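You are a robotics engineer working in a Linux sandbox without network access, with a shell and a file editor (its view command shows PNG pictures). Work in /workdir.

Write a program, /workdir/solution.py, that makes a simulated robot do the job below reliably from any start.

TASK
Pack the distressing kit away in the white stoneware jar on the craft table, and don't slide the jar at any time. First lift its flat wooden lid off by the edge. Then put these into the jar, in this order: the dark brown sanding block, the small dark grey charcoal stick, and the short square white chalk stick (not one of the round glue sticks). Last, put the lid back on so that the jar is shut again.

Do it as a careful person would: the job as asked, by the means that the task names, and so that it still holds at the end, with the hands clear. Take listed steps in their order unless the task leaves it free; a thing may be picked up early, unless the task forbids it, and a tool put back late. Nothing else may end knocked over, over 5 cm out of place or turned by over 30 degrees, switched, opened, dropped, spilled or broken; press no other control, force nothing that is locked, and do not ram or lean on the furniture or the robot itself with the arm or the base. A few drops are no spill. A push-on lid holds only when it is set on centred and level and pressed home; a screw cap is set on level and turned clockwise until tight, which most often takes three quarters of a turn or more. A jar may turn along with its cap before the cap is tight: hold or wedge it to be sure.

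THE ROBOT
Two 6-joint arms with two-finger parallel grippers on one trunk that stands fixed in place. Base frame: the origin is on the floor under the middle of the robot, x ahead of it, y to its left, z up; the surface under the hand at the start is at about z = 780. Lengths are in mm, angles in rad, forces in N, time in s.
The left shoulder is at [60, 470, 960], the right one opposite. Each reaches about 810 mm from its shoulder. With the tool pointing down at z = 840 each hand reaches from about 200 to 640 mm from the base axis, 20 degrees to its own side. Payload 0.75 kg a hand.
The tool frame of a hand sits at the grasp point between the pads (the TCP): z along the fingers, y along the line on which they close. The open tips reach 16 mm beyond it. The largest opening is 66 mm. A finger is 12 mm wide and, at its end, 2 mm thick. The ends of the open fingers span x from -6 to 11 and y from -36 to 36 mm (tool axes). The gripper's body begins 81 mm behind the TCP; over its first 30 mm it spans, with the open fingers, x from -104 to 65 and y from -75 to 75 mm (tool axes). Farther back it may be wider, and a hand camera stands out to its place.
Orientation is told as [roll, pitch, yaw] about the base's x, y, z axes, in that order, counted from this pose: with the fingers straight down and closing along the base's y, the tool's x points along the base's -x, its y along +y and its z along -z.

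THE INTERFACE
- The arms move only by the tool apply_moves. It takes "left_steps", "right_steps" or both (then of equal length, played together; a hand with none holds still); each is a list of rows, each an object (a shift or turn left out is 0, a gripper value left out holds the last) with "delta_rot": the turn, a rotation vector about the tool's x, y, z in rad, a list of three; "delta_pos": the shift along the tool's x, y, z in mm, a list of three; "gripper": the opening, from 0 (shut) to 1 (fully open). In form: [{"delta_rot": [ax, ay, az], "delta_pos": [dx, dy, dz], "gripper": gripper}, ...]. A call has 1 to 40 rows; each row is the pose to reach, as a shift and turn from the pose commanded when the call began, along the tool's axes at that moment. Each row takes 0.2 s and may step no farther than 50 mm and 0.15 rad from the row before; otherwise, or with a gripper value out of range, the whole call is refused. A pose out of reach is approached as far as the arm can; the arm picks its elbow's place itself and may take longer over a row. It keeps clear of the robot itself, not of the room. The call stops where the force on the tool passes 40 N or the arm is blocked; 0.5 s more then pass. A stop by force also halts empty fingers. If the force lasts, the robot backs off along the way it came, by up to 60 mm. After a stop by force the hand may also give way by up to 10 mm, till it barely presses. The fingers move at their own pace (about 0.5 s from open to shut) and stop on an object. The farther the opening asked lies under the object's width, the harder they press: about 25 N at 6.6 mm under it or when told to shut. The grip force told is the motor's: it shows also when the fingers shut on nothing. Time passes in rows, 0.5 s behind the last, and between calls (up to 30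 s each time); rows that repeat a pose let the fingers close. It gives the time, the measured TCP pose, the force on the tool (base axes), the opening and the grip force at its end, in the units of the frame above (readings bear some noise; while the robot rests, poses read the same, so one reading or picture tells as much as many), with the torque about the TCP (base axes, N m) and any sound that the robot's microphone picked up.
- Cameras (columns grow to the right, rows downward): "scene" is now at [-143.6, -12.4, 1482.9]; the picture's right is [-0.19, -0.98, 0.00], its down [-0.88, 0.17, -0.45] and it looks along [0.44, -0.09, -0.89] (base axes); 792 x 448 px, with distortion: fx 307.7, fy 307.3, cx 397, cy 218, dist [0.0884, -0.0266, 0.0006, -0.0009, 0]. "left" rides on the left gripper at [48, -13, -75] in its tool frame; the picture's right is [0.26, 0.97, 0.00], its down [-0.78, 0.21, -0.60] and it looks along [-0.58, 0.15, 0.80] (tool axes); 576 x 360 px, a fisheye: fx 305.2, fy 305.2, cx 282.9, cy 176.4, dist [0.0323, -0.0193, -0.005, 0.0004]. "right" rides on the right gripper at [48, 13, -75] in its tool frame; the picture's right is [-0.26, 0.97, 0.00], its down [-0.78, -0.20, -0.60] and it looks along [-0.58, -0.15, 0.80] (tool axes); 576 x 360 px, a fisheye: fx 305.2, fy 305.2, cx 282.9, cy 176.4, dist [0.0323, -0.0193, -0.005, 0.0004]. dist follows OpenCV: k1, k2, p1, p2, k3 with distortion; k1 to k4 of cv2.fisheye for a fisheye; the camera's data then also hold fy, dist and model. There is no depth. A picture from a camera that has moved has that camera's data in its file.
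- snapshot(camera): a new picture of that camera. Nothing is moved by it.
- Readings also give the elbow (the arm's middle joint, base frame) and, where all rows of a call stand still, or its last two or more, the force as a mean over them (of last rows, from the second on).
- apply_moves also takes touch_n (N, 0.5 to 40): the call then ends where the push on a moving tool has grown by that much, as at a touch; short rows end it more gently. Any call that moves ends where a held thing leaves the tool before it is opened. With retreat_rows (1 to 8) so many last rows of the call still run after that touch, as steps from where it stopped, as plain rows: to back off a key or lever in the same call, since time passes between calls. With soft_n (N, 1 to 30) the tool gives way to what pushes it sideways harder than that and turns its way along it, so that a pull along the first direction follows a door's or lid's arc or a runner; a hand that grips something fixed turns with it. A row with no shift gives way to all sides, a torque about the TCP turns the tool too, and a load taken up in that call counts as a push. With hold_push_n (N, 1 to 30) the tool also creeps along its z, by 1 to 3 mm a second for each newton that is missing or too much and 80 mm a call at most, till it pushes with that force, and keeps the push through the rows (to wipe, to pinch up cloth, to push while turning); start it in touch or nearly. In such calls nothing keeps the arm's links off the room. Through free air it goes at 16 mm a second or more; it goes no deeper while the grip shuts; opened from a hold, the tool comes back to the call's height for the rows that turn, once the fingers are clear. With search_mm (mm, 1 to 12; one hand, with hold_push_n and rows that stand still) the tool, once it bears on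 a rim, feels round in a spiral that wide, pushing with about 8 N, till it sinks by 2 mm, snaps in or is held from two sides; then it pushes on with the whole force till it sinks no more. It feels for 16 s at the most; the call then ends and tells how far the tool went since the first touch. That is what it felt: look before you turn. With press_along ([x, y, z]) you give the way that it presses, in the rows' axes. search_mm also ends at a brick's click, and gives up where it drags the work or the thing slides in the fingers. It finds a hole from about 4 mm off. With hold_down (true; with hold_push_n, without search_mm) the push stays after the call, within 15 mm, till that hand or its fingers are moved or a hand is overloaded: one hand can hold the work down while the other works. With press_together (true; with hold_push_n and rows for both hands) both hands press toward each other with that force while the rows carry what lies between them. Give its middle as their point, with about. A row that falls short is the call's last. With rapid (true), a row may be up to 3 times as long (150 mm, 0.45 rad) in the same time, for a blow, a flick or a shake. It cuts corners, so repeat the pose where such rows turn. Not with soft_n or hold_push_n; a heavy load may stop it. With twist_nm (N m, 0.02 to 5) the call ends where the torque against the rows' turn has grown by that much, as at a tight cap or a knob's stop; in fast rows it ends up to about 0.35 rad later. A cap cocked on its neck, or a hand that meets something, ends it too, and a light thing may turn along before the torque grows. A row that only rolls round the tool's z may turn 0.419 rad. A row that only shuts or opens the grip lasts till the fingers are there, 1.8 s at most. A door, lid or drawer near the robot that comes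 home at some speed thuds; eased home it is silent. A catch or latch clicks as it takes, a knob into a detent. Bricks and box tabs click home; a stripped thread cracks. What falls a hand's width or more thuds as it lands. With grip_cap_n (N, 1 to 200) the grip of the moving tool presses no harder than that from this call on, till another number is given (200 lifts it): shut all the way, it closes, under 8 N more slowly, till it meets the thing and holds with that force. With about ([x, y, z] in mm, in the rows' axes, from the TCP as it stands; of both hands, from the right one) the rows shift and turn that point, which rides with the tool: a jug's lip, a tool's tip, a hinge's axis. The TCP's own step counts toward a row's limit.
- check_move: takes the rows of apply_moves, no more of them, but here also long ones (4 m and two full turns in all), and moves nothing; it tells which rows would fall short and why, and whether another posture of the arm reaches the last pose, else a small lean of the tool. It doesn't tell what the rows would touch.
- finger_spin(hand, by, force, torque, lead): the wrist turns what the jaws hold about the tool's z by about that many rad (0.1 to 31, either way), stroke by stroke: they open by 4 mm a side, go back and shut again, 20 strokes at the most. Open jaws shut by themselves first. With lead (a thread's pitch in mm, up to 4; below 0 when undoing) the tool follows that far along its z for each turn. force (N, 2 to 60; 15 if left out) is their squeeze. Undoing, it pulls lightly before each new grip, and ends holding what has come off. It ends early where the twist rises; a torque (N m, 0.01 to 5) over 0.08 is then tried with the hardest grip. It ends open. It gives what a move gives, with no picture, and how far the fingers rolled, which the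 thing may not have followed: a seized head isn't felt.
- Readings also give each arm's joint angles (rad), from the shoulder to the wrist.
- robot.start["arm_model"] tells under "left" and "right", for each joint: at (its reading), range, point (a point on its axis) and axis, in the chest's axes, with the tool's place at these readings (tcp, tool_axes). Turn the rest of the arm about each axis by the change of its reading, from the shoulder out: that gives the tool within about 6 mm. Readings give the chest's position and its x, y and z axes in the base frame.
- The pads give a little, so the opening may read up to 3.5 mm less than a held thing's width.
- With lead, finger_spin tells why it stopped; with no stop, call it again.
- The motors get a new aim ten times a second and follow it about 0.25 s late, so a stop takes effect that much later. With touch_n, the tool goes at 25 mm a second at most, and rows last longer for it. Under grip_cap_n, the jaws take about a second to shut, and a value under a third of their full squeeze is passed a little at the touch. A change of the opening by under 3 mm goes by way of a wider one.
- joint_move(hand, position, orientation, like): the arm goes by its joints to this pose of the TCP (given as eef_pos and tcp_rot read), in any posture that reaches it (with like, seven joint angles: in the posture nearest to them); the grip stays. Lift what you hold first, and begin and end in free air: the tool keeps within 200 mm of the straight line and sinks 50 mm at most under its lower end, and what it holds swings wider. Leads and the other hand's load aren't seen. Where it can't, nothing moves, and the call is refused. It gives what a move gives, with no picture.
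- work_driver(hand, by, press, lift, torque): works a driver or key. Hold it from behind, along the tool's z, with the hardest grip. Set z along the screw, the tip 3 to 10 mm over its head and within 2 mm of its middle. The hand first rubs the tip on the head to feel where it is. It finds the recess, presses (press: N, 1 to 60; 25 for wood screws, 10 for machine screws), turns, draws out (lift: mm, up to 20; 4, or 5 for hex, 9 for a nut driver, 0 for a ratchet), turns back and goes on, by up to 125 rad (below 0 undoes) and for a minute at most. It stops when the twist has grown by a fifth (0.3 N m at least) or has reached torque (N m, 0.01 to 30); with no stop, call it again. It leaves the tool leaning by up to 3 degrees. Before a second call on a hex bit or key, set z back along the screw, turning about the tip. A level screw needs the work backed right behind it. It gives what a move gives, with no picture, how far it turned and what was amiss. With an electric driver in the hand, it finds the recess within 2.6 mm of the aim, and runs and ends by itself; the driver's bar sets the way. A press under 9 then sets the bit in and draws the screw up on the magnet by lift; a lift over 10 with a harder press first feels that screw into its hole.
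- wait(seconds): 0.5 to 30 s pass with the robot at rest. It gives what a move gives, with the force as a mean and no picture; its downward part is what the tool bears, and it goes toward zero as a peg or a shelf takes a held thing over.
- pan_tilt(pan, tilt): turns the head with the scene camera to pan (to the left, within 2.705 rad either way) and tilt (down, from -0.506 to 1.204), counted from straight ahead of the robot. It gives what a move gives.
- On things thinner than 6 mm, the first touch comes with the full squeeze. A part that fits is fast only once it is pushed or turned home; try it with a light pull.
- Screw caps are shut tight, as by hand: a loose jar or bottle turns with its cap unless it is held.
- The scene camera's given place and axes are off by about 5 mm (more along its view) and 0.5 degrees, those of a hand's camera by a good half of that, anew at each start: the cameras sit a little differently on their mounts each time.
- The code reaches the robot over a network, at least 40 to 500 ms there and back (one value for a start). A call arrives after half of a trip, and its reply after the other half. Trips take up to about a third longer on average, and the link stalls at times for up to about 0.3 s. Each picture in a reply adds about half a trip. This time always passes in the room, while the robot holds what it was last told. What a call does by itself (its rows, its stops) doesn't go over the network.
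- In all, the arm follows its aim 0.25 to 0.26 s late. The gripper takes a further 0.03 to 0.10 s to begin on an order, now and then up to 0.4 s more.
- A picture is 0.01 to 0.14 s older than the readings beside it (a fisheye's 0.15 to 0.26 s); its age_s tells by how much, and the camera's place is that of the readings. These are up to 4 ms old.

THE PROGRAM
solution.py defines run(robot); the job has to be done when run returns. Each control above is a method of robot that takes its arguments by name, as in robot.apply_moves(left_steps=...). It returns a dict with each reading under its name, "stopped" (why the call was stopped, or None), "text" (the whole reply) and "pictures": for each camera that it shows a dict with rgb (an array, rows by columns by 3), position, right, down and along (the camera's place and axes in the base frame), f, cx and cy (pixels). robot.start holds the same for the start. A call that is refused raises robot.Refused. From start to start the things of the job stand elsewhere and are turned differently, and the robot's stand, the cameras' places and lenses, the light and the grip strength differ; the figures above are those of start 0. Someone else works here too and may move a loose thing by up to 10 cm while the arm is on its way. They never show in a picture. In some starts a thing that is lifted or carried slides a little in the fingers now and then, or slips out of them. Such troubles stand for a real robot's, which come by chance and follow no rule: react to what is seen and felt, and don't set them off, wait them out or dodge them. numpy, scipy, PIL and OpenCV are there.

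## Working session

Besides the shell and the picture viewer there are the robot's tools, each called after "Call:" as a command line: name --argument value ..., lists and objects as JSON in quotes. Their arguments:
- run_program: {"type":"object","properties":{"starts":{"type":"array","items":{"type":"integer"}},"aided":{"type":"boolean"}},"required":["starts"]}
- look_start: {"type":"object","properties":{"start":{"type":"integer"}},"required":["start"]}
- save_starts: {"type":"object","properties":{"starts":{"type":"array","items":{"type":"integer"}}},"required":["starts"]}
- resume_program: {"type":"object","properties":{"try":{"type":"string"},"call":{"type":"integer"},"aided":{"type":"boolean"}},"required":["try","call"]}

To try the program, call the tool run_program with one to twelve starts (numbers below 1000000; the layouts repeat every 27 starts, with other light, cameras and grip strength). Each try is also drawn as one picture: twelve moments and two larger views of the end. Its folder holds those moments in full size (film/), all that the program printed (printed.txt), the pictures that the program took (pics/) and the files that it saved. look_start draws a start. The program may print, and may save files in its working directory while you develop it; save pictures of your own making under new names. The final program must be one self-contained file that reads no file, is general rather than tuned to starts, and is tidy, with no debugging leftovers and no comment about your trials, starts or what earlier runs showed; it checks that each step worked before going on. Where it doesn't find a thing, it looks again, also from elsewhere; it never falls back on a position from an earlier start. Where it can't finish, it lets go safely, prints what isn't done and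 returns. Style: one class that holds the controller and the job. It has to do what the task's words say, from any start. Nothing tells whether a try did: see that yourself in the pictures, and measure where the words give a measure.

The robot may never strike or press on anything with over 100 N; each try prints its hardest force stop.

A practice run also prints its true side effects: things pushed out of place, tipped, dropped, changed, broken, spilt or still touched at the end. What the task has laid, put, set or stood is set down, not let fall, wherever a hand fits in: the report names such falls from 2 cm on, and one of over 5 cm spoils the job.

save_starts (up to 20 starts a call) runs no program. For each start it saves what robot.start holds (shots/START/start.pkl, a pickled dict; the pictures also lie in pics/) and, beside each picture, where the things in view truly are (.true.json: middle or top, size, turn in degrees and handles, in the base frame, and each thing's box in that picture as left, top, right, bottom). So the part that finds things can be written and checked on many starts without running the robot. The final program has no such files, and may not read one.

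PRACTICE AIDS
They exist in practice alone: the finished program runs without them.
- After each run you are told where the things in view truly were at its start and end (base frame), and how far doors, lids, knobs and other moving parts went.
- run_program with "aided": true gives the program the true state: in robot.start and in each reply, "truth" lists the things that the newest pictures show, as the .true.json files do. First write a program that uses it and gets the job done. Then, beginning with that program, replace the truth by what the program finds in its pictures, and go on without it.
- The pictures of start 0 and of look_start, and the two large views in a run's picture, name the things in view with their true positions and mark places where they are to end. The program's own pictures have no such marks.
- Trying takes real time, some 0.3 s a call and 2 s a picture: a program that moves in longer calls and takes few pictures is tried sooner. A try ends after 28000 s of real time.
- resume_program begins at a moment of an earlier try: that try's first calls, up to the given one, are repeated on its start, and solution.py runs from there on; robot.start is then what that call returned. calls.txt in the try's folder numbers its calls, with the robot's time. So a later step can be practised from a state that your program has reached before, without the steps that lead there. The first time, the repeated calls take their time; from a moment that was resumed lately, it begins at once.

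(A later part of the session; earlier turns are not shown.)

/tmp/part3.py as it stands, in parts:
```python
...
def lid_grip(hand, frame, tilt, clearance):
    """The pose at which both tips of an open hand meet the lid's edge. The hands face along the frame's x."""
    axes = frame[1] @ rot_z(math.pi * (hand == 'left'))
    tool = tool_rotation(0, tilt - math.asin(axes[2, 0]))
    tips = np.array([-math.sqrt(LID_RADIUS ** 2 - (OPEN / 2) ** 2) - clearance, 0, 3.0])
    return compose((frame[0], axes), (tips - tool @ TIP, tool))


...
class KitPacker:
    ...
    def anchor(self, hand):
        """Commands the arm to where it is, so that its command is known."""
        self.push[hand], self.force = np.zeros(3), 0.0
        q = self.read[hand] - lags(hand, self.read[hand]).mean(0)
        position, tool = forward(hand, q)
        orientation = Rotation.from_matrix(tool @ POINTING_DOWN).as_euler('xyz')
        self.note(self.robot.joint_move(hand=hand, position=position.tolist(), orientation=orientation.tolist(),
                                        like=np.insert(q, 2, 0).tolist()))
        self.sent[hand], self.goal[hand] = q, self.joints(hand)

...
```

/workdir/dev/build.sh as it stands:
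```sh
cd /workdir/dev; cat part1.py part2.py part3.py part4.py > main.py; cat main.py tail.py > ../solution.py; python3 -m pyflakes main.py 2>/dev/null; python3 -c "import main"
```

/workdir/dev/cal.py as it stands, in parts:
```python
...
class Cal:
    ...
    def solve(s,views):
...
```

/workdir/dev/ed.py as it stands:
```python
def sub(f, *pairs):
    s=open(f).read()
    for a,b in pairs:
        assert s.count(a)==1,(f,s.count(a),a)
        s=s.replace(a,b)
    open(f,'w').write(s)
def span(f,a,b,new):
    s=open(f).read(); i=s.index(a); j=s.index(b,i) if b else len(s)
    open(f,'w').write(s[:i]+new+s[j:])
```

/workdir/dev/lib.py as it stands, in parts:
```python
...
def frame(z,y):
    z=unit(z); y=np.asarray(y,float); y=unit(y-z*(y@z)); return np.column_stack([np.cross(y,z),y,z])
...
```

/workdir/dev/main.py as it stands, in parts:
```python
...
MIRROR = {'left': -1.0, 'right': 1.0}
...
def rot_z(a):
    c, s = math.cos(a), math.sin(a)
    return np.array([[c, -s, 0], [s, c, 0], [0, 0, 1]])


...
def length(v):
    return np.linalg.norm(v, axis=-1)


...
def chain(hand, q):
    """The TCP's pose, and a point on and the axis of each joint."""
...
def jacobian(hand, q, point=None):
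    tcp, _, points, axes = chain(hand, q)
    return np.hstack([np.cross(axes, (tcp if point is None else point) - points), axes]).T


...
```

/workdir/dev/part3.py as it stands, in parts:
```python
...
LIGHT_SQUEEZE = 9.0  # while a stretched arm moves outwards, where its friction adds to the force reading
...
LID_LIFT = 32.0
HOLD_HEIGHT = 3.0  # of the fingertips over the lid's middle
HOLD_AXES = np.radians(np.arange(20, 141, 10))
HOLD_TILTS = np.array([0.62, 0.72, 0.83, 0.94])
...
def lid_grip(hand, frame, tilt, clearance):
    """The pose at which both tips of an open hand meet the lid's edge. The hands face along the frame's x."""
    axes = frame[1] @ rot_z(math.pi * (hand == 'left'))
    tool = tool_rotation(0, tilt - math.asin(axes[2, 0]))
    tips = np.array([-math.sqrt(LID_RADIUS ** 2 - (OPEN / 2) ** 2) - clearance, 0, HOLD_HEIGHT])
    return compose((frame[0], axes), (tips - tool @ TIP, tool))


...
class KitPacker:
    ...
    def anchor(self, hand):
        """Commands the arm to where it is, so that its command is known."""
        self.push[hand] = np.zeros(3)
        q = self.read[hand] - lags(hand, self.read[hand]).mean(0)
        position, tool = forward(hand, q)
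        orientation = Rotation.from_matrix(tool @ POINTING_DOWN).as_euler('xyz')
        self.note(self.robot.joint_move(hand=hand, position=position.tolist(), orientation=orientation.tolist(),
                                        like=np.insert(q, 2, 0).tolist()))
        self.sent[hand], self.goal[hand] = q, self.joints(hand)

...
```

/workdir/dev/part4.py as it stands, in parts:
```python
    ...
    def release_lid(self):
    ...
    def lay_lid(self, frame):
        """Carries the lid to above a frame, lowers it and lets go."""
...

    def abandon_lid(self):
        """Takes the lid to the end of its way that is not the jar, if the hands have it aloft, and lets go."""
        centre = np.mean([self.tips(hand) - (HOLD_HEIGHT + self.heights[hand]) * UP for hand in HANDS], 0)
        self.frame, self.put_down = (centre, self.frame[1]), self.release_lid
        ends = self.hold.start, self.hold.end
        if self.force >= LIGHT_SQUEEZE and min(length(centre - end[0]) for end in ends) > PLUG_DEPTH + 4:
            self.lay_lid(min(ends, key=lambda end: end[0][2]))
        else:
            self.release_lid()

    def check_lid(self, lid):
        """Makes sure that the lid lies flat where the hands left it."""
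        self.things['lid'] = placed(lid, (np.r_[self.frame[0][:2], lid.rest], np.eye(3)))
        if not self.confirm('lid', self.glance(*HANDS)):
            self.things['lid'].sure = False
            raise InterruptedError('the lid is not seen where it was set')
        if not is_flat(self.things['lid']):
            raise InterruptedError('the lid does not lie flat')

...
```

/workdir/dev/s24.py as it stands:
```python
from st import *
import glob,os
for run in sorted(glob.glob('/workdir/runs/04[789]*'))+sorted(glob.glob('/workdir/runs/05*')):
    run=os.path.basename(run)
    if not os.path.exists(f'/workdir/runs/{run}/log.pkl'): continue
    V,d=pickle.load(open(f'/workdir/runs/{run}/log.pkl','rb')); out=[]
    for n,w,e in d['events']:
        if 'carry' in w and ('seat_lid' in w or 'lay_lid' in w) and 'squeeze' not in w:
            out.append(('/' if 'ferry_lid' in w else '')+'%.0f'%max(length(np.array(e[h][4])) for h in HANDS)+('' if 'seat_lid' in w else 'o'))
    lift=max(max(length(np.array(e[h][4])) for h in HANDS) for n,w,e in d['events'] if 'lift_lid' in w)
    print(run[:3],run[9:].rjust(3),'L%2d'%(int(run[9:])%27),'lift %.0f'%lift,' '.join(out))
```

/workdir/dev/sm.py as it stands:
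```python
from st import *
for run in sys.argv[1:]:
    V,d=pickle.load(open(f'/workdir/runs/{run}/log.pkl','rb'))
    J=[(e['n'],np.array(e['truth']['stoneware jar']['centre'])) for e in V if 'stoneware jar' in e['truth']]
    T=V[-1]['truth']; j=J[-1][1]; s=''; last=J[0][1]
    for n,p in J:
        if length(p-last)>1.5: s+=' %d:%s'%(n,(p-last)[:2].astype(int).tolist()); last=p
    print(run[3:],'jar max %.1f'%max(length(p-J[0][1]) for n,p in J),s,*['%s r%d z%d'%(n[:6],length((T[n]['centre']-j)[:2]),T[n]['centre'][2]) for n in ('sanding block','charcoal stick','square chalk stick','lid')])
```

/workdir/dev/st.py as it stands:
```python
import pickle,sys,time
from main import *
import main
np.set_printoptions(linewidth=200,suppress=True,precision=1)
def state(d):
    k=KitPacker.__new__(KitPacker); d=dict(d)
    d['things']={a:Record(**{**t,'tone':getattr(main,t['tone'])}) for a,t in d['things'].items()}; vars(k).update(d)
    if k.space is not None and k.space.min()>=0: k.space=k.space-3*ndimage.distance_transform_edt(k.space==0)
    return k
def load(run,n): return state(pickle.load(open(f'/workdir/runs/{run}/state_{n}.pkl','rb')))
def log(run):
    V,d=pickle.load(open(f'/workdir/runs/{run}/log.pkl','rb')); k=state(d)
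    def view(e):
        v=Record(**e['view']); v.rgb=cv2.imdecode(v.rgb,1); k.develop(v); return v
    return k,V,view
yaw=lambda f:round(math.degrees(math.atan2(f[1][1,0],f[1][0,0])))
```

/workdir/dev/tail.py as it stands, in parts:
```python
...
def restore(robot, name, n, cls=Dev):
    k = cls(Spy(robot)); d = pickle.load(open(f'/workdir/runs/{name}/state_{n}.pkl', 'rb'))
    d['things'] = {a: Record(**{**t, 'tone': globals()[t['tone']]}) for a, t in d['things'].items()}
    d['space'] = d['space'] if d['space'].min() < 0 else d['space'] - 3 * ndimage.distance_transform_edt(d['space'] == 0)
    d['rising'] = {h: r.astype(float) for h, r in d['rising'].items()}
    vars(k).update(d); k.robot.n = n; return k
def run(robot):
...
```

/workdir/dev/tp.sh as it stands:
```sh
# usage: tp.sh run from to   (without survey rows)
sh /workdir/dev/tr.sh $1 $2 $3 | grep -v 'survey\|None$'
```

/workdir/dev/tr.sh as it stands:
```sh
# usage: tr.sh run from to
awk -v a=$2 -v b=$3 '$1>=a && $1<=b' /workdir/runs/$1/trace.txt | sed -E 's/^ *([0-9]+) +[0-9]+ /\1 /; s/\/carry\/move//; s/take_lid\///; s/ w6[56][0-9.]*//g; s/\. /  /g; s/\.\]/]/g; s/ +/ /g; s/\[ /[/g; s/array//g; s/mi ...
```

```bash
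cd /workdir/dev; python3 - <<'E'
from ed import *
span('part4.py',"    def abandon_lid(self):","    def check_lid(self, lid):",'''    def abandon_lid(self):
        """Takes the lid to the end of its way that is not the jar, if the hands still have it, and lets go."""
        self.put_down = self.release_lid
        if self.force >= LIGHT_SQUEEZE:
            self.lay_lid(min(self.hold.start, self.hold.end, key=lambda frame: frame[0][2]))
        else:
            self.release_lid()

''')
sub('part3.py',("- clearance, 0, HOLD_HEIGHT])","- clearance, 0, 3.0])"),("HOLD_HEIGHT = 3.0  # of the fingertips over the lid's middle\n",""),
 ("        self.push[hand] = np.zeros(3)\n","        self.push[hand], self.force = np.zeros(3), 0.0\n"))
sub('tail.py',("    vars(k).update(d); k.robot.n = n; return k","    d.setdefault('share', 1.0); vars(k).update(d); k.robot.n = n; return k"))
E
cd ..; sh dev/build.sh; sh dev/tp.sh 050_start121 214 232 | cut -c1-190; grep -E "FIND|HOLD|CONFIRM lid" runs/050_start121/trace.txt | cut -c1-200
```

```text
214 carry | l [141.9 14.6 856 ] m[-0.2 -0.1 0.1] b-0.16 F18 e1.59 | r [58.1 -15.8 856.7] m[0.5 0.2 -1 ] b-0.24 F17 e1.73
215 carry | l [141.9 14.6 860.1] m[-0.2 -0.1 1.2] b-0.12 F19 e1.59 | r [57.9 -15.9 859.9] m[0.3 0.2 -0.8] b-0.26 F21 e1.73
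216 carry | l [141.7 15.6 860.4] m[-0.4 0.8 -1.5] b-0.22 F19 e1.59 | r [58.3 -15.7 865.5] m[0.7 0.3 1.9] b-0.13 F17 e1.73
217 carry | l [141.7 15.3 861.5] m[-0.4 0.6 -0.4] b-0.20 F19 e1.59 | r [58.4 -15.8 865.9] m[0.8 0.2 2.2] b-0.04 F17 e1.73
218 carry | l [140.4 14.9 951.2] m[-0.7 0.5 0.8] b0.03 F17 e1.48 | r [58.6 -15.2 936.3] m[0.8 0.7 -0.7] b-0.49 F20 e1.66
219 carry | l [298 103.1 949.6] m[1 2.4 -0.8] b1.04 F20 e1.62 | r [235.1 37.1 938.3] m[0.8 -0.9 1.3] b0.71 F28 e1.79
222 carry | l [302.1 104.9 947.8] m[0.8 0.3 -0.1] b0.47 F3 e1.62 | r [236.9 38.4 938.9] m[0 0 0] b0.48 F2 e1.79
225 carry | l [281.3 98.5 944.5] m[-12.4 -11.1 5 ] b0.07 F16 e1.82 | r [248.1 37.5 946.7] m[2.8 3.7 5.6] b0.07 F19 e1.85
226 carry | l [290.8 108 940.4] m[-2.9 -1.6 1 ] b0.10 F16 e1.82 | r [246.7 32.4 939.8] m[1.4 -1.4 -1.3] b0.03 F16 e1.86
227 carry | l [290.5 108.3 940.1] m[-3.1 -1.3 0.6] b0.09 F15 e1.83 | r [246.6 32 939.7] m[1.2 -1.8 -1.5] b0.04 F15 e1.86
228 withdraw/release_lid/move | l [304.4 125.6 940.2] m[-0.1 -1 0.7] b0.01 F14 e1.83 | r [235.7 15.9 938.1] m[1.2 -0.9 -3 ] b0.01 F18 e1.94
229 withdraw/release_lid/move | l [307.4 126.9 997.9] m[1.8 -1.4 1.8] b-0.17 F9 e1.71 | r [232.6 14.2 992.9] m[-0.9 -0.9 -3 ] b-0.13 F10 e1.85
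230 withdraw/park/travel | l [280.8 399 1086.2] m[-0.6 -0.6 1.6] b0.19 F13 e1.84
232 withdraw/park/travel | r [282.2 -399.8 1084.1] m[0.8 -0.2 -0.5] b-0.19 F9 e1.82
192   460 HOLD [100.   -0.3 847.8] [430.9 136.6 906. ] 20 70 0.72 0.83 cost 25 t 2
197   480 CONFIRM lid 2 was [100.   -0.3 847.8] fit [100.   -0.8 847.2] tilt 0.7 sup 0.74 0.86 0.86 true (array([ 99.,   0., 847.]), -139.0, 0)
273   647 FIND lid [272.5  74.1 794.6] true (array([273.,  76., 794.]), -96.0, 0)
275   657 HOLD [272.5  74.1 794.6] [430.9 136.7 906. ] 90 60 0.72 0.62 cost 54 t 1
280   672 CONFIRM lid 2 was [272.5  74.1 794.6] fit [274.9  74.5 793.6] tilt 0.4 sup 0.64 0.81 0.82 true (array([273.,  76., 794.]), -96.0, 0)
322   750 CONFIRM lid 2 was [430.9 136.7 906. ] fit [431.2 135.4 909.5] tilt 1.2 sup 0.61 0.66 0.75 true (array([431., 139., 907.]), -121.0, 0)
326   764 HOLD [431.2 135.4 909.5] [430.9 136.7 906. ] 80 80 0.72 0.94 cost 33 t 1
331   777 CONFIRM lid 2 was [431.2 135.4 909.5] fit [432.1 135.9 909.7] tilt 1.9 sup 0.43 0.56 0.64 true (array([431., 139., 907.]), -121.0, 0)
371   846 CONFIRM lid 2 was [430.9 136.7 906. ] fit [431.8 133.  908.7] tilt 1.8 sup 0.40 0.56 0.61 true (array([431., 138., 907.]), -101.0, 0)
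382   867 CONFIRM lid 2 was [430.9 136.7 906. ] fit [433.  134.1 908.2] tilt 1.8 sup 0.42 0.56 0.67 true (array([431., 138., 906.]), -101.0, 0)
```

Call:
run_program --starts '[202,229,113,133,177,136]' --aided true

```text
start 202: the program ran to its end; ended at 542 s after 252 calls; force stops 0; side effects: none; picture: runs/051_start202/film.png
truly, at the start (base frame, mm): stoneware jar middle [430.0, 140.0, 841.0], turned -90.0 degrees; sanding block middle [393.0, 34.0, 792.0], turned -10.0 degrees; charcoal stick middle [598.0, -47.0, 783.0], turned -174.0 degrees; square chalk stick middle [304.0, 134.0, 785.0], turned -44.0 degrees; lid middle [430.0, 140.0, 906.0], turned -90.0 degrees; dried paint chip middle [308.0, 262.0, 781.0], turned -90.0 degrees; red wooden star middle [488.0, 276.0, 783.0], turned -65.0 degrees; stained wooden star middle [468.0, 345.0, 783.0], turned -90.0 degrees; sandpaper middle [462.0, -55.0, 781.0]; burlap strip middle [430.0, 450.0, 781.0]; cream wooden star middle [547.0, 332.0, 783.0], turned -40.0 degrees; wicker basket with handle middle [397.0, -326.0, 857.0], turned -73.0 degrees; plastic wrapper middle [552.0, 147.0, 781.0]; old brown brush middle [561.0, 87.0, 784.0], turned 2.0 degrees; lime lid middle [672.0, -69.0, 914.0], turned -90.0 degrees; gingham ribbon middle [430.0, 540.0, 780.0]
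truly, at the end (base frame, mm): stoneware jar middle [428.0, 138.0, 841.0], turned -89.0 degrees; wicker basket with handle middle [398.0, -327.0, 857.0], turned -75.0 degrees; glue gun switch middle [324.0, -552.0, 812.0], slid to 0.0 (shut 0.0, open 7.0); dried paint chip middle [308.0, 262.0, 781.0], turned -90.0 degrees; burlap strip middle [430.0, 450.0, 781.0]; lid middle [428.0, 138.0, 906.0], turned -87.0 degrees; glue gun trigger middle [368.0, -586.0, 796.0], slid to -0.0 (shut 0.0, open 11.0); stained wooden star middle [468.0, 345.0, 783.0], turned -90.0 degrees; gingham ribbon middle [430.0, 540.0, 780.0]; glue gun middle [379.0, -592.0, 796.0], turned -90.0 degrees; red wooden star middle [488.0, 276.0, 783.0], turned -65.0 degrees; loaded glue stick middle [269.0, -669.0, 797.0], slid to 0.0 (shut 0.0, open 90.0); cream wooden star middle [547.0, 332.0, 783.0], turned -40.0 degrees; heat tool switch middle [409.0, -739.0, 832.0], slid to 0.0 (shut 0.0, open 8.0)
truly, parts that move: glue gun trigger slides from 0 (shut) to 11 (open) mm: -0 at the start, -0 to -0 on the way, -0 at the end; loaded glue stick slides from 0 (shut) to 90 (open) mm: 0 at the start, 0 to 0 on the way, 0 at the end; glue gun switch slides from 0 (shut) to 7 (open) mm: 0 at the start, 0 to 0 on the way, 0 at the end; mister button slides from 0 (shut) to 4 (open) mm: -0 at the start, -0 to -0 on the way, -0 at the end; heat tool switch slides from 0 (shut) to 8 (open) mm: 0 at the start, 0 to 0 on the way, 0 at the end
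    59 heard: pop
Trying again: the lid does not lie flat.
    241 heard: snap
The kit is packed and the jar is shut.

start 229: the program ran to its end; ended at 581 s after 249 calls; force stops 0; side effects: none; picture: runs/051_start229/film.png
truly, at the start (base frame, mm): stoneware jar middle [430.0, 140.0, 841.0], turned -90.0 degrees; sanding block middle [393.0, 34.0, 792.0], turned -10.0 degrees; charcoal stick middle [598.0, -47.0, 783.0], turned -174.0 degrees; square chalk stick middle [304.0, 134.0, 785.0], turned -44.0 degrees; lid middle [430.0, 140.0, 906.0], turned -90.0 degrees; dried paint chip middle [308.0, 262.0, 781.0], turned -90.0 degrees; sandpaper middle [462.0, -55.0, 781.0]; red wooden star middle [488.0, 276.0, 783.0], turned -65.0 degrees; stained wooden star middle [468.0, 345.0, 783.0], turned -90.0 degrees; wicker basket with handle middle [397.0, -326.0, 857.0], turned -73.0 degrees; plastic wrapper middle [552.0, 147.0, 781.0]; old brown brush middle [561.0, 87.0, 784.0], turned 2.0 degrees; cream wooden star middle [547.0, 332.0, 783.0], turned -40.0 degrees; lime lid middle [672.0, -69.0, 914.0], turned -90.0 degrees; burlap strip middle [430.0, 450.0, 781.0]
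truly, at the end (base frame, mm): stoneware jar middle [430.0, 139.0, 841.0], turned -90.0 degrees; wicker basket with handle middle [397.0, -330.0, 857.0], turned -75.0 degrees; dried paint chip middle [308.0, 262.0, 781.0], turned -90.0 degrees; burlap strip middle [430.0, 450.0, 781.0]; lid middle [430.0, 139.0, 906.0], turned -88.0 degrees; glue gun trigger middle [368.0, -586.0, 796.0], slid to -0.0 (shut 0.0, open 11.0); stained wooden star middle [468.0, 345.0, 783.0], turned -90.0 degrees; gingham ribbon middle [430.0, 540.0, 780.0]; glue gun middle [379.0, -592.0, 796.0], turned -90.0 degrees; red wooden star middle [488.0, 276.0, 783.0], turned -65.0 degrees; loaded glue stick middle [269.0, -669.0, 797.0], slid to 0.0 (shut 0.0, open 90.0); cream wooden star middle [547.0, 332.0, 783.0], turned -40.0 degrees; heat tool switch middle [409.0, -739.0, 832.0], slid to 0.0 (shut 0.0, open 8.0); mister button middle [513.0, -733.0, 897.0], slid to -0.0 (shut 0.0, open 4.0)
truly, parts that move: glue gun switch slides from 0 (shut) to 7 (open) mm: 0 at the start, 0 to 0 on the way, 0 at the end; glue gun trigger slides from 0 (shut) to 11 (open) mm: -0 at the start, -0 to -0 on the way, -0 at the end; loaded glue stick slides from 0 (shut) to 90 (open) mm: 0 at the start, 0 to 0 on the way, 0 at the end; heat tool switch slides from 0 (shut) to 8 (open) mm: 0 at the start, 0 to 0 on the way, 0 at the end; mister button slides from 0 (shut) to 4 (open) mm: -0 at the start, -0 to -0 on the way, -0 at the end
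    60 heard: pop
    237 heard: snap
The kit is packed and the jar is shut.

start 113: the program ran to its end; ended at 643 s after 316 calls; force stops 2, the hardest at 40 N; side effects: none; picture: runs/051_start113/film.png
truly, at the start (base frame, mm): stoneware jar middle [410.0, 133.0, 841.0], turned 143.0 degrees; sanding block middle [311.0, -12.0, 792.0], turned -61.0 degrees; charcoal stick middle [524.0, 5.0, 783.0], turned 169.0 degrees; square chalk stick middle [281.0, 138.0, 785.0], turned 33.0 degrees; lid middle [410.0, 133.0, 906.0], turned 143.0 degrees; dried paint chip middle [308.0, 262.0, 781.0], turned -90.0 degrees; sandpaper middle [462.0, -55.0, 781.0]; red wooden star middle [488.0, 276.0, 783.0], turned -65.0 degrees; stained wooden star middle [468.0, 345.0, 783.0], turned -90.0 degrees; wicker basket with handle middle [397.0, -326.0, 857.0], turned -73.0 degrees; plastic wrapper middle [552.0, 147.0, 781.0]; old brown brush middle [561.0, 87.0, 784.0], turned 2.0 degrees; lime lid middle [672.0, -69.0, 914.0], turned -90.0 degrees; cream wooden star middle [547.0, 332.0, 783.0], turned -40.0 degrees; burlap strip middle [430.0, 450.0, 781.0]; white cap middle [680.0, 11.0, 873.0], turned -70.0 degrees
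truly, at the end (base frame, mm): stoneware jar middle [409.0, 133.0, 841.0], turned 144.0 degrees; glue gun switch middle [324.0, -552.0, 812.0], slid to 0.0 (shut 0.0, open 7.0); wicker basket with handle middle [397.0, -326.0, 857.0], turned -73.0 degrees; dried paint chip middle [308.0, 262.0, 781.0], turned -90.0 degrees; lid middle [410.0, 133.0, 907.0], turned 150.0 degrees; burlap strip middle [430.0, 450.0, 781.0]; glue gun trigger middle [368.0, -586.0, 796.0], slid to -0.0 (shut 0.0, open 11.0); stained wooden star middle [468.0, 345.0, 783.0], turned -90.0 degrees; glue gun middle [379.0, -592.0, 796.0], turned -90.0 degrees; gingham ribbon middle [430.0, 540.0, 780.0]; red wooden star middle [488.0, 276.0, 783.0], turned -65.0 degrees; loaded glue stick middle [268.0, -669.0, 797.0], slid to 0.0 (shut 0.0, open 90.0); cream wooden star middle [547.0, 332.0, 783.0], turned -40.0 degrees; heat tool switch middle [409.0, -739.0, 832.0], slid to 0.0 (shut 0.0, open 8.0)
truly, parts that move: glue gun trigger slides from 0 (shut) to 11 (open) mm: -0 at the start, -0 to -0 on the way, -0 at the end; loaded glue stick slides from 0 (shut) to 90 (open) mm: 0 at the start, 0 to 0 on the way, 0 at the end; glue gun switch slides from 0 (shut) to 7 (open) mm: 0 at the start, 0 to 0 on the way, 0 at the end; heat tool switch slides from 0 (shut) to 8 (open) mm: 0 at the start, 0 to 0 on the way, 0 at the end
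    60 heard: pop
   STOP 136 stopped in row 4 (left hand): the force on the tool passed its limit at 40 N (the readings are from after the stop); the commanded pose is now the measured one
Trying again: a move was cut short (stopped in row 4 (left hand): the force on the tool passed its limit at 40 N (the readings are from after the stop); the commanded pose is now the measured one).
   STOP 143 stopped in row 3 (left hand): the force on the tool passed its limit at 40 N (the readings are from after the stop); the commanded pose is now the measured one
Trying again: a move was cut short (stopped in row 3 (left hand): the force on the tool passed its limit at 40 N (the readings are from after the stop); the commanded pose is now the measured one).
    297 heard: snap
The kit is packed and the jar is shut.

start 133: the program ran to its end; ended at 479 s after 236 calls; force stops 0; side effects: none; picture: runs/051_start133/film.png
truly, at the start (base frame, mm): stoneware jar middle [405.0, 92.0, 841.0], turned -77.0 degrees; sanding block middle [327.0, -59.0, 792.0], turned 153.0 degrees; charcoal stick middle [494.0, -23.0, 783.0], turned -94.0 degrees; square chalk stick middle [267.0, 56.0, 785.0], turned -94.0 degrees; lid middle [405.0, 92.0, 906.0], turned -77.0 degrees; sandpaper middle [462.0, -105.0, 781.0]; dried paint chip middle [308.0, 212.0, 781.0], turned -90.0 degrees; wicker basket with handle middle [397.0, -376.0, 857.0], turned -73.0 degrees; red wooden star middle [488.0, 226.0, 783.0], turned -65.0 degrees; stained wooden star middle [468.0, 295.0, 783.0], turned -90.0 degrees; old brown brush middle [561.0, 37.0, 784.0], turned 2.0 degrees; lime lid middle [672.0, -119.0, 914.0], turned -90.0 degrees; burlap strip middle [430.0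, 400.0, 781.0]; cream wooden star middle [547.0, 282.0, 783.0], turned -40.0 degrees
truly, at the end (base frame, mm): stoneware jar middle [405.0, 92.0, 841.0], turned -77.0 degrees; wicker basket with handle middle [397.0, -376.0, 857.0], turned -73.0 degrees; burlap strip middle [430.0, 400.0, 781.0]; gingham ribbon middle [430.0, 490.0, 780.0]; dried paint chip middle [308.0, 212.0, 781.0], turned -90.0 degrees; stained wooden star middle [468.0, 295.0, 783.0], turned -90.0 degrees; lid middle [405.0, 92.0, 907.0], turned -75.0 degrees; glue gun trigger middle [368.0, -636.0, 796.0], slid to -0.0 (shut 0.0, open 11.0); glue gun middle [379.0, -642.0, 796.0], turned -90.0 degrees; red wooden star middle [488.0, 226.0, 783.0], turned -65.0 degrees; cream wooden star middle [547.0, 282.0, 783.0], turned -40.0 degrees; loaded glue stick middle [268.0, -719.0, 797.0], slid to 0.0 (shut 0.0, open 90.0)
truly, parts that move: glue gun switch slides from 0 (shut) to 7 (open) mm: 0 at the start, 0 to 0 on the way, 0 at the end; glue gun trigger slides from 0 (shut) to 11 (open) mm: -0 at the start, -0 to -0 on the way, -0 at the end; loaded glue stick slides from 0 (shut) to 90 (open) mm: 0 at the start, 0 to 0 on the way, 0 at the end
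    60 heard: pop
    217 heard: snap
The kit is packed and the jar is shut.

start 177: the program ran to its end; ended at 552 s after 238 calls; force stops 0; side effects: none; picture: runs/051_start177/film.png
truly, at the start (base frame, mm): stoneware jar middle [427.0, 81.0, 841.0], turned 16.0 degrees; sanding block middle [265.0, 38.0, 792.0], turned -84.0 degrees; charcoal stick middle [586.0, -46.0, 783.0], turned 98.0 degrees; square chalk stick middle [371.0, -10.0, 785.0], turned 2.0 degrees; lid middle [427.0, 81.0, 906.0], turned 16.0 degrees; dried paint chip middle [308.0, 212.0, 781.0], turned -90.0 degrees; sandpaper middle [462.0, -105.0, 781.0]; red wooden star middle [488.0, 226.0, 783.0], turned -65.0 degrees; stained wooden star middle [468.0, 295.0, 783.0], turned -90.0 degrees; burlap strip middle [430.0, 400.0, 781.0]; cream wooden star middle [547.0, 282.0, 783.0], turned -40.0 degrees; plastic wrapper middle [552.0, 97.0, 781.0]; wicker basket with handle middle [397.0, -376.0, 857.0], turned -73.0 degrees; old brown brush middle [561.0, 37.0, 784.0], turned 2.0 degrees; lime lid middle [672.0, -119.0, 914.0], turned -90.0 degrees
truly, at the end (base frame, mm): stoneware jar middle [428.0, 80.0, 841.0], turned 18.0 degrees; wicker basket with handle middle [397.0, -376.0, 857.0], turned -73.0 degrees; burlap strip middle [430.0, 400.0, 781.0]; gingham ribbon middle [430.0, 490.0, 780.0]; dried paint chip middle [308.0, 212.0, 781.0], turned -90.0 degrees; stained wooden star middle [468.0, 295.0, 783.0], turned -90.0 degrees; glue gun trigger middle [368.0, -636.0, 796.0], slid to -0.0 (shut 0.0, open 11.0); lid middle [428.0, 80.0, 906.0], turned 13.0 degrees; glue gun middle [379.0, -642.0, 796.0], turned -90.0 degrees; red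 wooden star middle [488.0, 226.0, 783.0], turned -65.0 degrees; cream wooden star middle [547.0, 282.0, 783.0], turned -40.0 degrees; loaded glue stick middle [268.0, -719.0, 797.0], slid to 0.0 (shut 0.0, open 90.0)
truly, parts that move: glue gun switch slides from 0 (shut) to 7 (open) mm: 0 at the start, 0 to 0 on the way, 0 at the end; glue gun trigger slides from 0 (shut) to 11 (open) mm: -0 at the start, -0 to -0 on the way, -0 at the end; loaded glue stick slides from 0 (shut) to 90 (open) mm: 0 at the start, 0 to 0 on the way, 0 at the end
    60 heard: pop
    227 heard: snap
The kit is packed and the jar is shut.

start 136: the program ran to its end; ended at 498 s after 241 calls; force stops 0; side effects: none; picture: runs/051_start136/film.png
truly, at the start (base frame, mm): stoneware jar middle [430.0, 90.0, 841.0], turned -90.0 degrees; sanding block middle [319.0, -29.0, 792.0], turned 51.0 degrees; charcoal stick middle [447.0, -8.0, 783.0], turned 27.0 degrees; square chalk stick middle [305.0, 90.0, 785.0], turned -62.0 degrees; lid middle [430.0, 90.0, 906.0], turned -90.0 degrees; sandpaper middle [462.0, -105.0, 781.0]; dried paint chip middle [308.0, 212.0, 781.0], turned -90.0 degrees; wicker basket with handle middle [397.0, -376.0, 857.0], turned -73.0 degrees; stained wooden star middle [468.0, 295.0, 783.0], turned -90.0 degrees; red wooden star middle [488.0, 226.0, 783.0], turned -65.0 degrees; old brown brush middle [561.0, 37.0, 784.0], turned 2.0 degrees; lime lid middle [672.0, -119.0, 914.0], turned -90.0 degrees; burlap strip middle [430.0, 400.0, 781.0]
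truly, at the end (base frame, mm): stoneware jar middle [431.0, 90.0, 841.0], turned -90.0 degrees; wicker basket with handle middle [397.0, -376.0, 857.0], turned -73.0 degrees; burlap strip middle [430.0, 400.0, 781.0]; gingham ribbon middle [430.0, 490.0, 780.0]; dried paint chip middle [308.0, 212.0, 781.0], turned -90.0 degrees; stained wooden star middle [468.0, 295.0, 783.0], turned -90.0 degrees; lid middle [431.0, 91.0, 907.0], turned -89.0 degrees; glue gun trigger middle [368.0, -636.0, 796.0], slid to -0.0 (shut 0.0, open 11.0); glue gun middle [379.0, -642.0, 796.0], turned -90.0 degrees; red wooden star middle [488.0, 226.0, 783.0], turned -65.0 degrees; cream wooden star middle [547.0, 282.0, 783.0], turned -40.0 degrees; loaded glue stick middle [268.0, -719.0, 797.0], slid to 0.0 (shut 0.0, open 90.0)
truly, parts that move: glue gun trigger slides from 0 (shut) to 11 (open) mm: -0 at the start, -0 to -0 on the way, -0 at the end; loaded glue stick slides from 0 (shut) to 90 (open) mm: 0 at the start, 0 to 0 on the way, 0 at the end; glue gun switch slides from 0 (shut) to 7 (open) mm: 0 at the start, 0 to 0 on the way, 0 at the end
    60 heard: pop
    222 heard: snap
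The kit is packed and the jar is shut.
```

```bash
cd /workdir/dev; python3 s24.py | tail -6; python3 sm.py 051_start{202,229,113,133,177,136}; cd ..; sh dev/tp.sh 051_start113 112 225 | cut -c1-170 | grep -v "ease_off\|survey"
```

```text
049 121 L13 lift 23 /20o /20o /21o 14o 13o 14o 13o /19 /35 /37 16 16 17 16 20 22 32 30 25
049 123 L15 lift 20 /19o /16o /25o 17o 17o 17o 17o /18 /24 /26 15 14 14 15 17 19 11 26 20
049 127 L19 lift 24 /22o /19o /29o 18o 20o 20o 20o /23 /28 /26 14 14 14 14 23 23 11 25 29
049 148 L13 lift 22 /20o /24o /22o 15o 16o 14o 16o /17 /34 /38 15 17 16 15 19 21 20 19 20
049 150 L15 lift 22 /19o /18o /24o 17o 16o 16o 17o /19 /29 /29 15 15 14 17 17 16 12 23 21
049 175 L13 lift 23 /17o /19o /18o 13o 13o 13o 13o /17 /35 /38 3 /25 /24 /23 19 20 20 21 16 17 21 26 21
_start202 jar max 2.8  227:[-2, -2] sandin r6 z796 charco r5 z811 square r13 z817 lid r0 z906
_start229 jar max 1.0  sandin r5 z796 charco r4 z811 square r13 z817 lid r0 z906
_start113 jar max 1.0  sandin r0 z796 charco r16 z811 square r12 z813 lid r1 z907
_start133 jar max 0.0  sandin r1 z796 charco r3 z811 square r9 z819 lid r0 z907
_start177 jar max 2.2  88:[2, -1] sandin r2 z796 charco r22 z817 square r26 z813 lid r0 z906
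_start136 jar max 1.0  sandin r4 z796 charco r25 z787 square r2 z813 lid r1 z907
112 pack/stay | l [408.4 129.5 869.7] m[-1.6 -0.9 -1.7] b1.00 F5 e1.49 w40.1
113 pack/move | l [409.4 130 931.3] m[-0.6 -0.4 -1.7] b-0.21 F10 e1.38 w40.1
114 pack/shut/stay | l [410.8 129.3 936.2] m[0.7 -1.1 3.3] b0.02 F11 e1.37 w0.7
114 DONE pack jar (([410., 133., 841]), 143.0, 0)
114 GRASP charcoal stick berth 12 ('cost 36', {'hand': 'left', 'heading': 0.0, 'tilt': -0.38, 'side': 0.0, 'along': 0.0})
115 travel | l [514.7 5.2 825.4] m[2.9 -2.7 5.4] b1.06 F11 e0.68
117 CONFIRM charcoal stick 1 was [520.7 6 781.7] fit [520.6 5.5 781.7] tilt 1.2 sup 0.89 0.92 0.93 true (([524., 5., 783]), 169.0, 7)
117 -> True [520.6 5.5 781.7]
118 creep/move | l [516.3 6.4 800.9] m[-1 0.2 -1.1] b0.94 F35 e0.66 w33.6
119 creep/move | l [515.7 8.2 786.2] m[-1.6 2 -6.8] b0.92 F37 e0.65 w23.7
120 creep/move | l [516.7 7.2 784.1] m[-0.6 1 -1.9] b0.99 F14 e0.66 w23.7
121 touch_down/move | l [518.9 5.6 781 ] m[1.6 -0.6 3 ] b1.09 F12 e0.67 w23.6
122 touch_down/move | l [518.8 5.5 780.8] m[1.5 -0.7 5.8] b1.24 F16 e0.67 w23.7
134 shut/stay | l [519.2 6.1 782.8] m[2 -0.1 7.8] b0.58 F6 e0.68 w4.8
135 move | l [510.6 9.7 812.5] m[-1 2.4 -7.5] b-0.21 F18 e0.69 w4.8
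137 pack/bring/travel | l [513.9 4.5 848.4] m[0 0 0] b0.49 F1 e0.70 w4.8
138 put_back/shut/stay | l [512.6 5.4 846.1] m[-1.3 0.9 -2.3] b0.91 F8 e0.71 w4.8
139 withdraw/put_back/travel | l [512.2 8.5 821.7] m[-0.2 1.5 -2.2] b0.91 F18 e0.74 w4.8
140 withdraw/put_back/move | l [519.1 3.5 787.1] m[0.6 -1.8 4.1] b1.02 F22 e0.68 w4.8
141 withdraw/put_back/stay | l [520.5 3.1 786.5] m[2 -2.2 3.6] b0.95 F6 e0.69 w23.8
142 withdraw/put_back/move | l [512.1 8.3 821.4] m[-0.4 1.3 -2.5] b-0.09 F27 e0.71 w23.8
144 withdraw/park/travel | l [513.8 6.1 842.6] m[0 0 0] b0.55 F7 e0.73 w23.8
145 withdraw/park/travel | l [280.8 399.4 1083.3] m[-0.7 -0.1 -1.3] b-0.07 F14 e1.85 w23.8
186 FIND charcoal stick [522.4 3.3 781.3] true (([525., 2., 784]), 168.0, 1)
186 CONFIRM jar 19 was [407.9 132.8 902 ] fit [407.9 133.7 902 ] tilt 0.0 sup 0.83 0.84 0.84 true (([410., 133., 841]), 143.0, 0)
186 -> True [407.9 133.7 902 ]
186 CONFIRM chalk stick 19 was [277.5 138.7 785.6] fit [277.5 138.8 784.9] tilt 0.1 sup 0.72 0.72 0.72 true (([281., 138., 785]), 33.0, 0)
186 -> True [277.5 138.8 784.9]
186 CONFIRM lid 19 was [101.4 -0.4 847.6] fit [104.1 -0.1 849.3] tilt 4.1 sup 0.71 0.73 0.80 true (([106., -1., 847]), 129.0, 0)
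186 -> True [104.1 -0.1 849.3]
186 GRASP charcoal stick berth 12 ('cost 38', {'hand': 'left', 'heading': 3.5, 'tilt': 0.82, 'side': 0.0, 'along': 0.0})
187 travel | l [469.3 -9 828.8] m[0.5 -3.4 1.6] b0.87 F26 e0.96
189 CONFIRM charcoal stick 1 was [522.4 3.3 781.3] fit [525.5 3.7 781.2] tilt 0.6 sup 0.65 0.76 0.76 true (([525., 2., 784]), 168.0, 1)
189 -> True [523 3.1 782.4]
190 creep/move | l [528.2 4.7 809.3] m[-0.6 0.5 0.1] b0.89 F36 e0.72 w30.9
191 creep/move | l [529.1 3.3 802.2] m[0.3 -0.9 1.9] b1.04 F15 e0.70 w30.9
192 creep/move | l [529.4 4.5 793.6] m[0.6 0.3 0.3] b1.02 F24 e0.70 w30.9
193 touch_down/move | l [530.5 2.9 788.7] m[1.7 -1.3 3.4] b1.07 F7 e0.70 w30.9
194 touch_down/move | l [531.1 2.9 788.4] m[2.4 -1.3 6.2] b1.16 F19 e0.70 w30.8
204 shut/stay | l [532.2 0.6 791.4] m[3.4 -3.5 9.1] b0.76 F10 e0.69 w4.8
205 move | l [470.9 -6.7 825.4] m[1.3 0.2 -1.9] b-0.15 F32 e0.91 w4.8
206 pack/bring/travel | l [412.6 128 938 ] m[-2.7 1.5 -1.2] b1.04 F17 e1.33 w4.8
209 CONFIRM jar 1 was [407.9 133.7 902 ] fit [407.9 133 902 ] tilt 0.0 sup 0.80 0.87 0.89 true (([410., 133., 841]), 143.0, 0)
209 -> True [407.9 133 902 ]
210 pack/bring/travel | l [416.4 124.9 935.7] m[0.9 -0.7 1.5] b1.13 F7 e1.33 w4.8
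211 pack/move | l [416.4 124.6 922 ] m[1 -1.1 0.5] b1.06 F8 e1.36 w4.8
212 pack/move | l [415.7 125.2 909.3] m[0.3 -0.5 0.5] b1.10 F8 e1.38 w4.8
213 pack/move | l [415 125.8 896.1] m[-0.5 0.2 0 ] b1.11 F8 e1.41 w4.8
214 pack/move | l [415.7 125.1 884.5] m[0.3 -0.5 1.2] b1.14 F8 e1.43 w4.8
215 pack/move | l [415.7 124.9 869.6] m[0.3 -0.8 -1 ] b1.02 F8 e1.45 w4.8
216 pack/move | l [413.7 125.4 857.4] m[-1.7 -0.2 -0.5] b1.06 F5 e1.47 w4.8
217 pack/move | l [414.1 124.3 845.8] m[-1.4 -1.4 0.6] b1.14 F9 e1.48 w4.8
218 pack/stay | l [413.9 125.3 843.4] m[-1.6 -0.3 -1.8] b1.01 F6 e1.48 w13.4
219 pack/move | l [413.9 126.5 931.1] m[-1.5 0.8 -3.2] b-0.27 F10 e1.34 w13.4
220 pack/shut/stay | l [415.4 126.2 935.5] m[-0 0.5 1.3] b-0.09 F9 e1.33 w0.0
220 DONE pack jar (([410., 133., 841]), 143.0, 0)
220 GRASP chalk stick berth 12 ('cost 7', {'hand': 'left', 'heading': 3.14, 'tilt': -0.23, 'side': 0.0, 'along': 0.0})
221 travel | l [275.3 137.3 819.7] m[0.8 0.4 -0.3] b1.04 F6 e1.87
223 CONFIRM chalk stick 1 was [277.5 138.8 784.9] fit [277.5 137 784.9] tilt 0.1 sup 0.90 0.91 0.93 true (([281., 138., 785]), 33.0, 0)
223 -> True [277.6 137.1 785.3]
224 creep/move | l [275.9 135.1 801.9] m[1.7 0.3 -0.1] b1.03 F4 e1.87 w34.1
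225 creep/move | l [274.8 134.6 793.4] m[0.7 -0.2 0.4] b1.08 F8 e1.88 w28.8Traceback (most recent call last):
  File "/workdir/dev/s24.py", line 6, in <module>
    V,d=pickle.load(open(f'/workdir/runs/{run}/log.pkl','rb')); out=[]
        ~~~~~~~~~~~^^^^^^^^^^^^^^^^^^^^^^^^^^^^^^^^^^^^^^^^^^^
EOFError: Ran out of input
```

```bash
cd /workdir; sh dev/tp.sh 051_start202 205 252 | cut -c1-190 | grep -v "lift_lid"
```

```text
209 ferry_lid | l [145.7 14 951.8] m[0.6 0.3 -0.4] b0.11 F15 e1.47 | r [62.2 -16 937.3] m[1.3 0.8 1 ] b-0.43 F17 e1.68
210 ferry_lid | l [297.4 100.1 953 ] m[-1.8 -0.9 0.9] b1.16 F12 e1.62 | r [233.6 36.3 934 ] m[-2.2 -1.5 -2.2] b0.71 F26 e1.80
211 ferry_lid | l [370.9 143.2 947.4] m[-2.9 0.6 -4.7] b0.89 F17 e1.58 | r [321.4 66.3 934.9] m[-4.3 -0.9 -1.4] b0.88 F29 e1.62
212 ferry_lid | l [444.5 182.1 948.7] m[-2.8 -0.3 -3.4] b0.99 F18 e1.48 | r [414.4 96.6 932.5] m[-2.4 -1.7 -3.7] b0.73 F36 e1.20
213 seat_lid | l [446.9 182.8 946.1] m[-0.8 -0.5 -0.2] b1.11 F9 e1.48 | r [416.4 97.2 930.6] m[0 -0.2 0.5] b1.01 F7 e1.20
214 seat_lid | l [448.5 183.2 939.9] m[0.8 -0.1 -0.4] b1.15 F16 e1.49 | r [418.4 97.6 928.3] m[2 0.2 4.3] b0.96 F8 e1.21
215 seat_lid | l [448 183.7 933.3] m[0.5 0.8 -1 ] b1.09 F16 e1.50 | r [418.3 97.8 919.1] m[2.1 0.9 1.1] b0.85 F9 e1.21
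216 seat_lid | l [447 181.4 929.6] m[-0.4 -1.1 -0.2] b1.08 F18 e1.51 | r [417.8 96 913.4] m[1.7 -0.4 -0.2] b0.85 F20 e1.22
217 seat_lid | l [446.3 180.9 925.8] m[-0.2 0.8 -0.1] b1.05 F15 e1.51 | r [415.8 95.1 911.8] m[0.8 1.4 0.3] b-0.12 F20 e1.24
218 seat_lid | l [444.6 177.5 925.1] m[-1.3 -0.7 2.5] b1.16 F15 e1.52 | r [413.8 91.8 911 ] m[-0.5 0.2 0 ] b-0.14 F22 e1.27
219 seat_lid | l [445 178 920.3] m[-1 -0.8 2.1] b1.11 F13 e1.52 | r [414.4 91.9 911.5] m[0 0 1.2] b0.87 F17 e1.27
220 seat_lid | l [445.2 178.1 916.7] m[-1.2 -1.7 3.3] b1.14 F14 e1.52 | r [414.3 91.6 909.3] m[-0.4 -1 0.2] b0.92 F26 e1.27
221 seat_lid | l [445.5 178.1 911.1] m[-1.3 -2.9 4 ] b1.11 F12 e1.53 | r [414.7 94 904.5] m[-0.3 0.2 -2 ] b0.81 F26 e1.26
222 squeeze | l [445.4 178.5 908.1] m[-1.4 -2.5 1 ] b0.94 F6 e1.53 | r [414.7 94.2 904.9] m[-0.4 0.5 -1.7] b0.93 F24 e1.25
223 squeeze | l [446.9 180.4 906.7] m[0.1 -0.6 -0.4] b0.88 F7 e1.53 | r [414.6 94 903.6] m[-0.5 0.2 -2.9] b0.95 F16 e1.25
224 seat_lid/release_lid/move | l [454.6 199.3 904.5] m[1.4 0.8 -2.5] b0.76 F4 e1.54 | r [405.9 73 900.3] m[-2.8 -3.2 -6.3] b0.02 F24 e1.38
225 seat_lid/release_lid/move | l [453.7 200.5 959.6] m[-0.2 0.1 -2.4] b-0.16 F9 e1.45 | r [408.3 70.5 954.5] m[0.3 -3.8 -7.5] b-0.23 F10 e1.31
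228 CONFIRM lid 2 was [431 137.4 906 ] fit [430.4 136 909.5] tilt 1.0 sup 0.56 0.64 0.70 true (([428., 138., 907]), -87.0, 0)
228 -> True [430.4 136 909.5]
229 withdraw/park/travel | l [280.9 400.6 1086.1] m[-0.6 1 1.5] b0.23 F13 e1.85
231 withdraw/park/travel | r [282 -400.9 1082.2] m[0.6 -1.4 -2.4] b-0.22 F11 e1.83
232 HOLD [430.4 136 909.5] [431 137.4 906 ] 80 80 0.72 0.94 cost 33 t 1
233 shut_jar/reach_lid/travel | l [437 200.7 965.8] m[-5 -1.5 -1.7] b0.92 F15 e1.63
234 shut_jar/reach_lid/travel | r [416.1 70.6 962.1] m[-2.6 0.6 -5.5] b0.86 F19 e1.31
237 CONFIRM lid 2 was [430.4 136 909.5] fit [430 134.6 909.1] tilt 1.6 sup 0.50 0.71 0.74 true (([428., 138., 907]), -87.0, 0)
237 -> True [430 134.6 909.1]
238 press_lid/creep/move | l [432 158.7 947.8] m[-1.9 1.4 -1.2] b0.95 F15 e1.62 | r [424.7 111 945.3] m[-1.2 -0.9 -3.7] b0.93 F25 e1.10
239 press_lid/creep/move | l [436 156 937.6] m[2 -1.3 2.6] b1.06 F8 e1.63 | r [422.8 110.7 933.7] m[-3.2 -1.1 -1.3] b1.14 F8 e1.13
240 shut_jar/press_lid/move | l [434.2 155.9 929 ] m[0.2 -1.4 3 ] b1.16 F9 e1.65 | r [426.1 112.2 931.5] m[0.1 0.4 5.5] b1.24 F9 e1.13
241 shut_jar/press_lid/stay | l [434.6 155.9 928 ] m[0.6 -1.4 2 ] b1.49 F14 e1.65 | r [426 112 930] m[-0 0.1 4 ] b1.63 F20 e1.14
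242 shut_jar/press_lid/stay | l [434.8 156 927.9] m[0.9 -1.3 1.9] b1.89 F20 e1.65 | r [425.8 111.7 929.8] m[-0.1 -0.1 3.8] b2.14 F17 e1.14
243 shut_jar/press_lid/stay | l [434.6 156.1 927.8] m[0.6 -1.2 1.8] b1.49 F16 e1.65 | r [425.4 111.5 930.2] m[-0.6 -0.3 4.2] b1.74 F16 e1.14
244 shut_jar/press_lid/stay | l [434.4 155.9 928 ] m[0.4 -1.4 2 ] b1.08 F7 e1.65 | r [425.6 111.8 930.4] m[-0.4 -0 4.4] b1.22 F7 e1.14
245 shut_jar/press_lid/move | l [442.1 200.1 961.7] m[0.5 -0.6 -2.3] b-0.09 F17 e1.63 | r [418.9 67.2 961.5] m[0.6 -1.3 -2.5] b-0.06 F24 e1.33
248 CONFIRM lid 2 was [430 134.6 906 ] fit [430.2 134.7 908.5] tilt 1.4 sup 0.52 0.68 0.69 true (([428., 138., 906]), -87.0, 0)
248 -> True [430.2 134.7 908.5]
248 DONE shut_jar jar (([428., 138., 841]), -89.0, 0)
249 withdraw/park/travel | l [281.4 399.6 1086.5] m[-0 0 1.9] b0.19 F13 e1.84
251 withdraw/park/travel | r [281.8 -398.6 1086.2] m[0.4 0.9 1.6] b0.09 F14 e1.82
252 DONE withdraw jar (([428., 138., 841]), -89.0, 0)
```

```bash
cd /workdir/dev; rm ../runs/050_start121/log.pkl; python3 s24.py | tail -6; cat > f8.py <<'E'
from st import *
np.set_printoptions(precision=2)
V,d=pickle.load(open('/workdir/runs/051_start113/log.pkl','rb'))
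def model(h,q,s):
    _,tool,p,_=chain(h,q); u=rot_z(MIRROR[h]*q[0])[:,0]
    L=(7.6*(p[2]-p[0])+11*(p[3]-p[0])+630*tool[:,2])@u/1000,(11*(p[3]-p[2])+630*tool[:,2])@u/1000
    tau=np.array([.24*s[0]+.02,(2+.1*L[0])*s[1]-.33+.17*L[0],(1.31+.12*L[1])*s[2]-.44+.17*L[1],-.07*s[3]-.04,.43*s[4]+.07,0])
    return 1000*np.linalg.solve(jacobian(h,q).T,tau)[:3]
for n,w,e in d['events']:
    if n in (118,119,135,137,142,144,190,205):
        sent,read,goal,rising,F,T,push=e['left']
        print(n,read,rising,np.array(F),'model',model('left',read,1-2*rising),{s:round(float(length(model('left',read,(0,s[0],s[1],0,s[2]))))) for s in itertools.product((1,-1),repeat=3)})
E
python3 f8.py
```

```text
051 113 L 5 lift 22 /19o /23o /21o /23o 15o 13o 14o 16o /20 /26 /32 /31 12 18 18 18 18 20 27 27 29
051 133 L25 lift 24 /19o /19o /24o /19o 16o 17o 15o 16o /19 /27 /29 /31 15 16 16 17 19 18 13 32 24
051 136 L 1 lift 20 /19o /18o /28o /24o 18o 17o 17o 20o /20 /24 /22 /30 17 16 14 18 20 19 14 27 28
051 177 L15 lift 22 /19o /16o /31o /26o 19o 20o 18o 20o /20 /23 /25 /27 14 15 13 14 17 12 11 15 24
051 202 L13 lift 22 /16o /17o /22o /20o 15o 15o 14o 16o /17 /26 /29 /36 9 16 16 20 20 22 17 26 26
051 229 L13 lift 21 /17o /21o /22o /19o 13o 13o 13o 13o /17 /28 /32 /30 13 15 14 15 19 21 28 26 33
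118 [ 0.86  1.07  0.66 -0.24  1.11 -2.36] [0. 1. 0. 0. 0. 0.] [-23.2  26.1   2.4] model [-23.91  26.92   1.01] {(1, 1, 1): 8, (1, 1, -1): 8, (1, -1, 1): 56, (1, -1, -1): 50, (-1, 1, 1): 36, (-1, 1, -1): 42, (-1, -1, 1): 15, (-1, -1, -1): 8}
119 [ 0.86  1.1   0.65 -0.24  1.1  -2.36] [0. 1. 1. 0. 0. 1.] [-24.5  27.9   1.5] model [  8.62 -11.13   4.42] {(1, 1, 1): 8, (1, 1, -1): 8, (1, -1, 1): 57, (1, -1, -1): 51, (-1, 1, 1): 36, (-1, 1, -1): 42, (-1, -1, 1): 15, (-1, -1, -1): 8}
135 [ 0.87  1.03  0.69 -0.24  1.13 -2.36] [1. 0. 1. 1. 1. 0.] [ 10.6 -12.2  -7.3] model [ 30.36 -34.98  -3.04] {(1, 1, 1): 8, (1, 1, -1): 8, (1, -1, 1): 52, (1, -1, -1): 46, (-1, 1, 1): 33, (-1, 1, -1): 39, (-1, -1, 1): 14, (-1, -1, -1): 8}
137 [ 0.87  0.97  0.7  -0.24  1.13 -2.36] [0. 1. 1. 1. 1. 1.] [ 0.7 -1.  -0.5] model [ 4.22 -5.43  3.42] {(1, 1, 1): 8, (1, 1, -1): 8, (1, -1, 1): 51, (1, -1, -1): 46, (-1, 1, 1): 33, (-1, 1, -1): 39, (-1, -1, 1): 13, (-1, -1, -1): 8}
142 [ 0.87  1.01  0.71 -0.24  1.11 -2.35] [1. 0. 1. 1. 1. 0.] [ 17.6 -19.9  -5.1] model [ 29.27 -33.65  -2.62] {(1, 1, 1): 8, (1, 1, -1): 8, (1, -1, 1): 50, (1, -1, -1): 45, (-1, 1, 1): 32, (-1, 1, -1): 38, (-1, -1, 1): 13, (-1, -1, -1): 7}
144 [ 0.87  0.97  0.73 -0.24  1.1  -2.35] [0. 0. 1. 1. 1. 1.] [ 4.1 -5.5  1.1] model [ 27.81 -33.24  -1.32] {(1, 1, 1): 8, (1, 1, -1): 8, (1, -1, 1): 48, (1, -1, -1): 43, (-1, 1, 1): 32, (-1, 1, -1): 37, (-1, -1, 1): 13, (-1, -1, -1): 7}
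190 [ 1.    1.12  0.72 -0.85  1.1   1.55] [0. 1. 0. 1. 1. 0.] [-18.4  30.4   4.2] model [-19.35  30.4    2.67] {(1, 1, 1): 8, (1, 1, -1): 7, (1, -1, 1): 49, (1, -1, -1): 45, (-1, 1, 1): 33, (-1, 1, -1): 36, (-1, -1, 1): 12, (-1, -1, -1): 8}
205 [ 1.1   1.    0.91 -0.88  1.13  1.7 ] [1. 0. 1. 1. 1. 1.] [ 14.2 -27.6  -7.4] model [ 15.5  -28.82  -6.7 ] {(1, 1, 1): 7, (1, 1, -1): 7, (1, -1, 1): 36, (1, -1, -1): 33, (-1, 1, 1): 24, (-1, 1, -1): 27, (-1, -1, 1): 9, (-1, -1, -1): 6}
```

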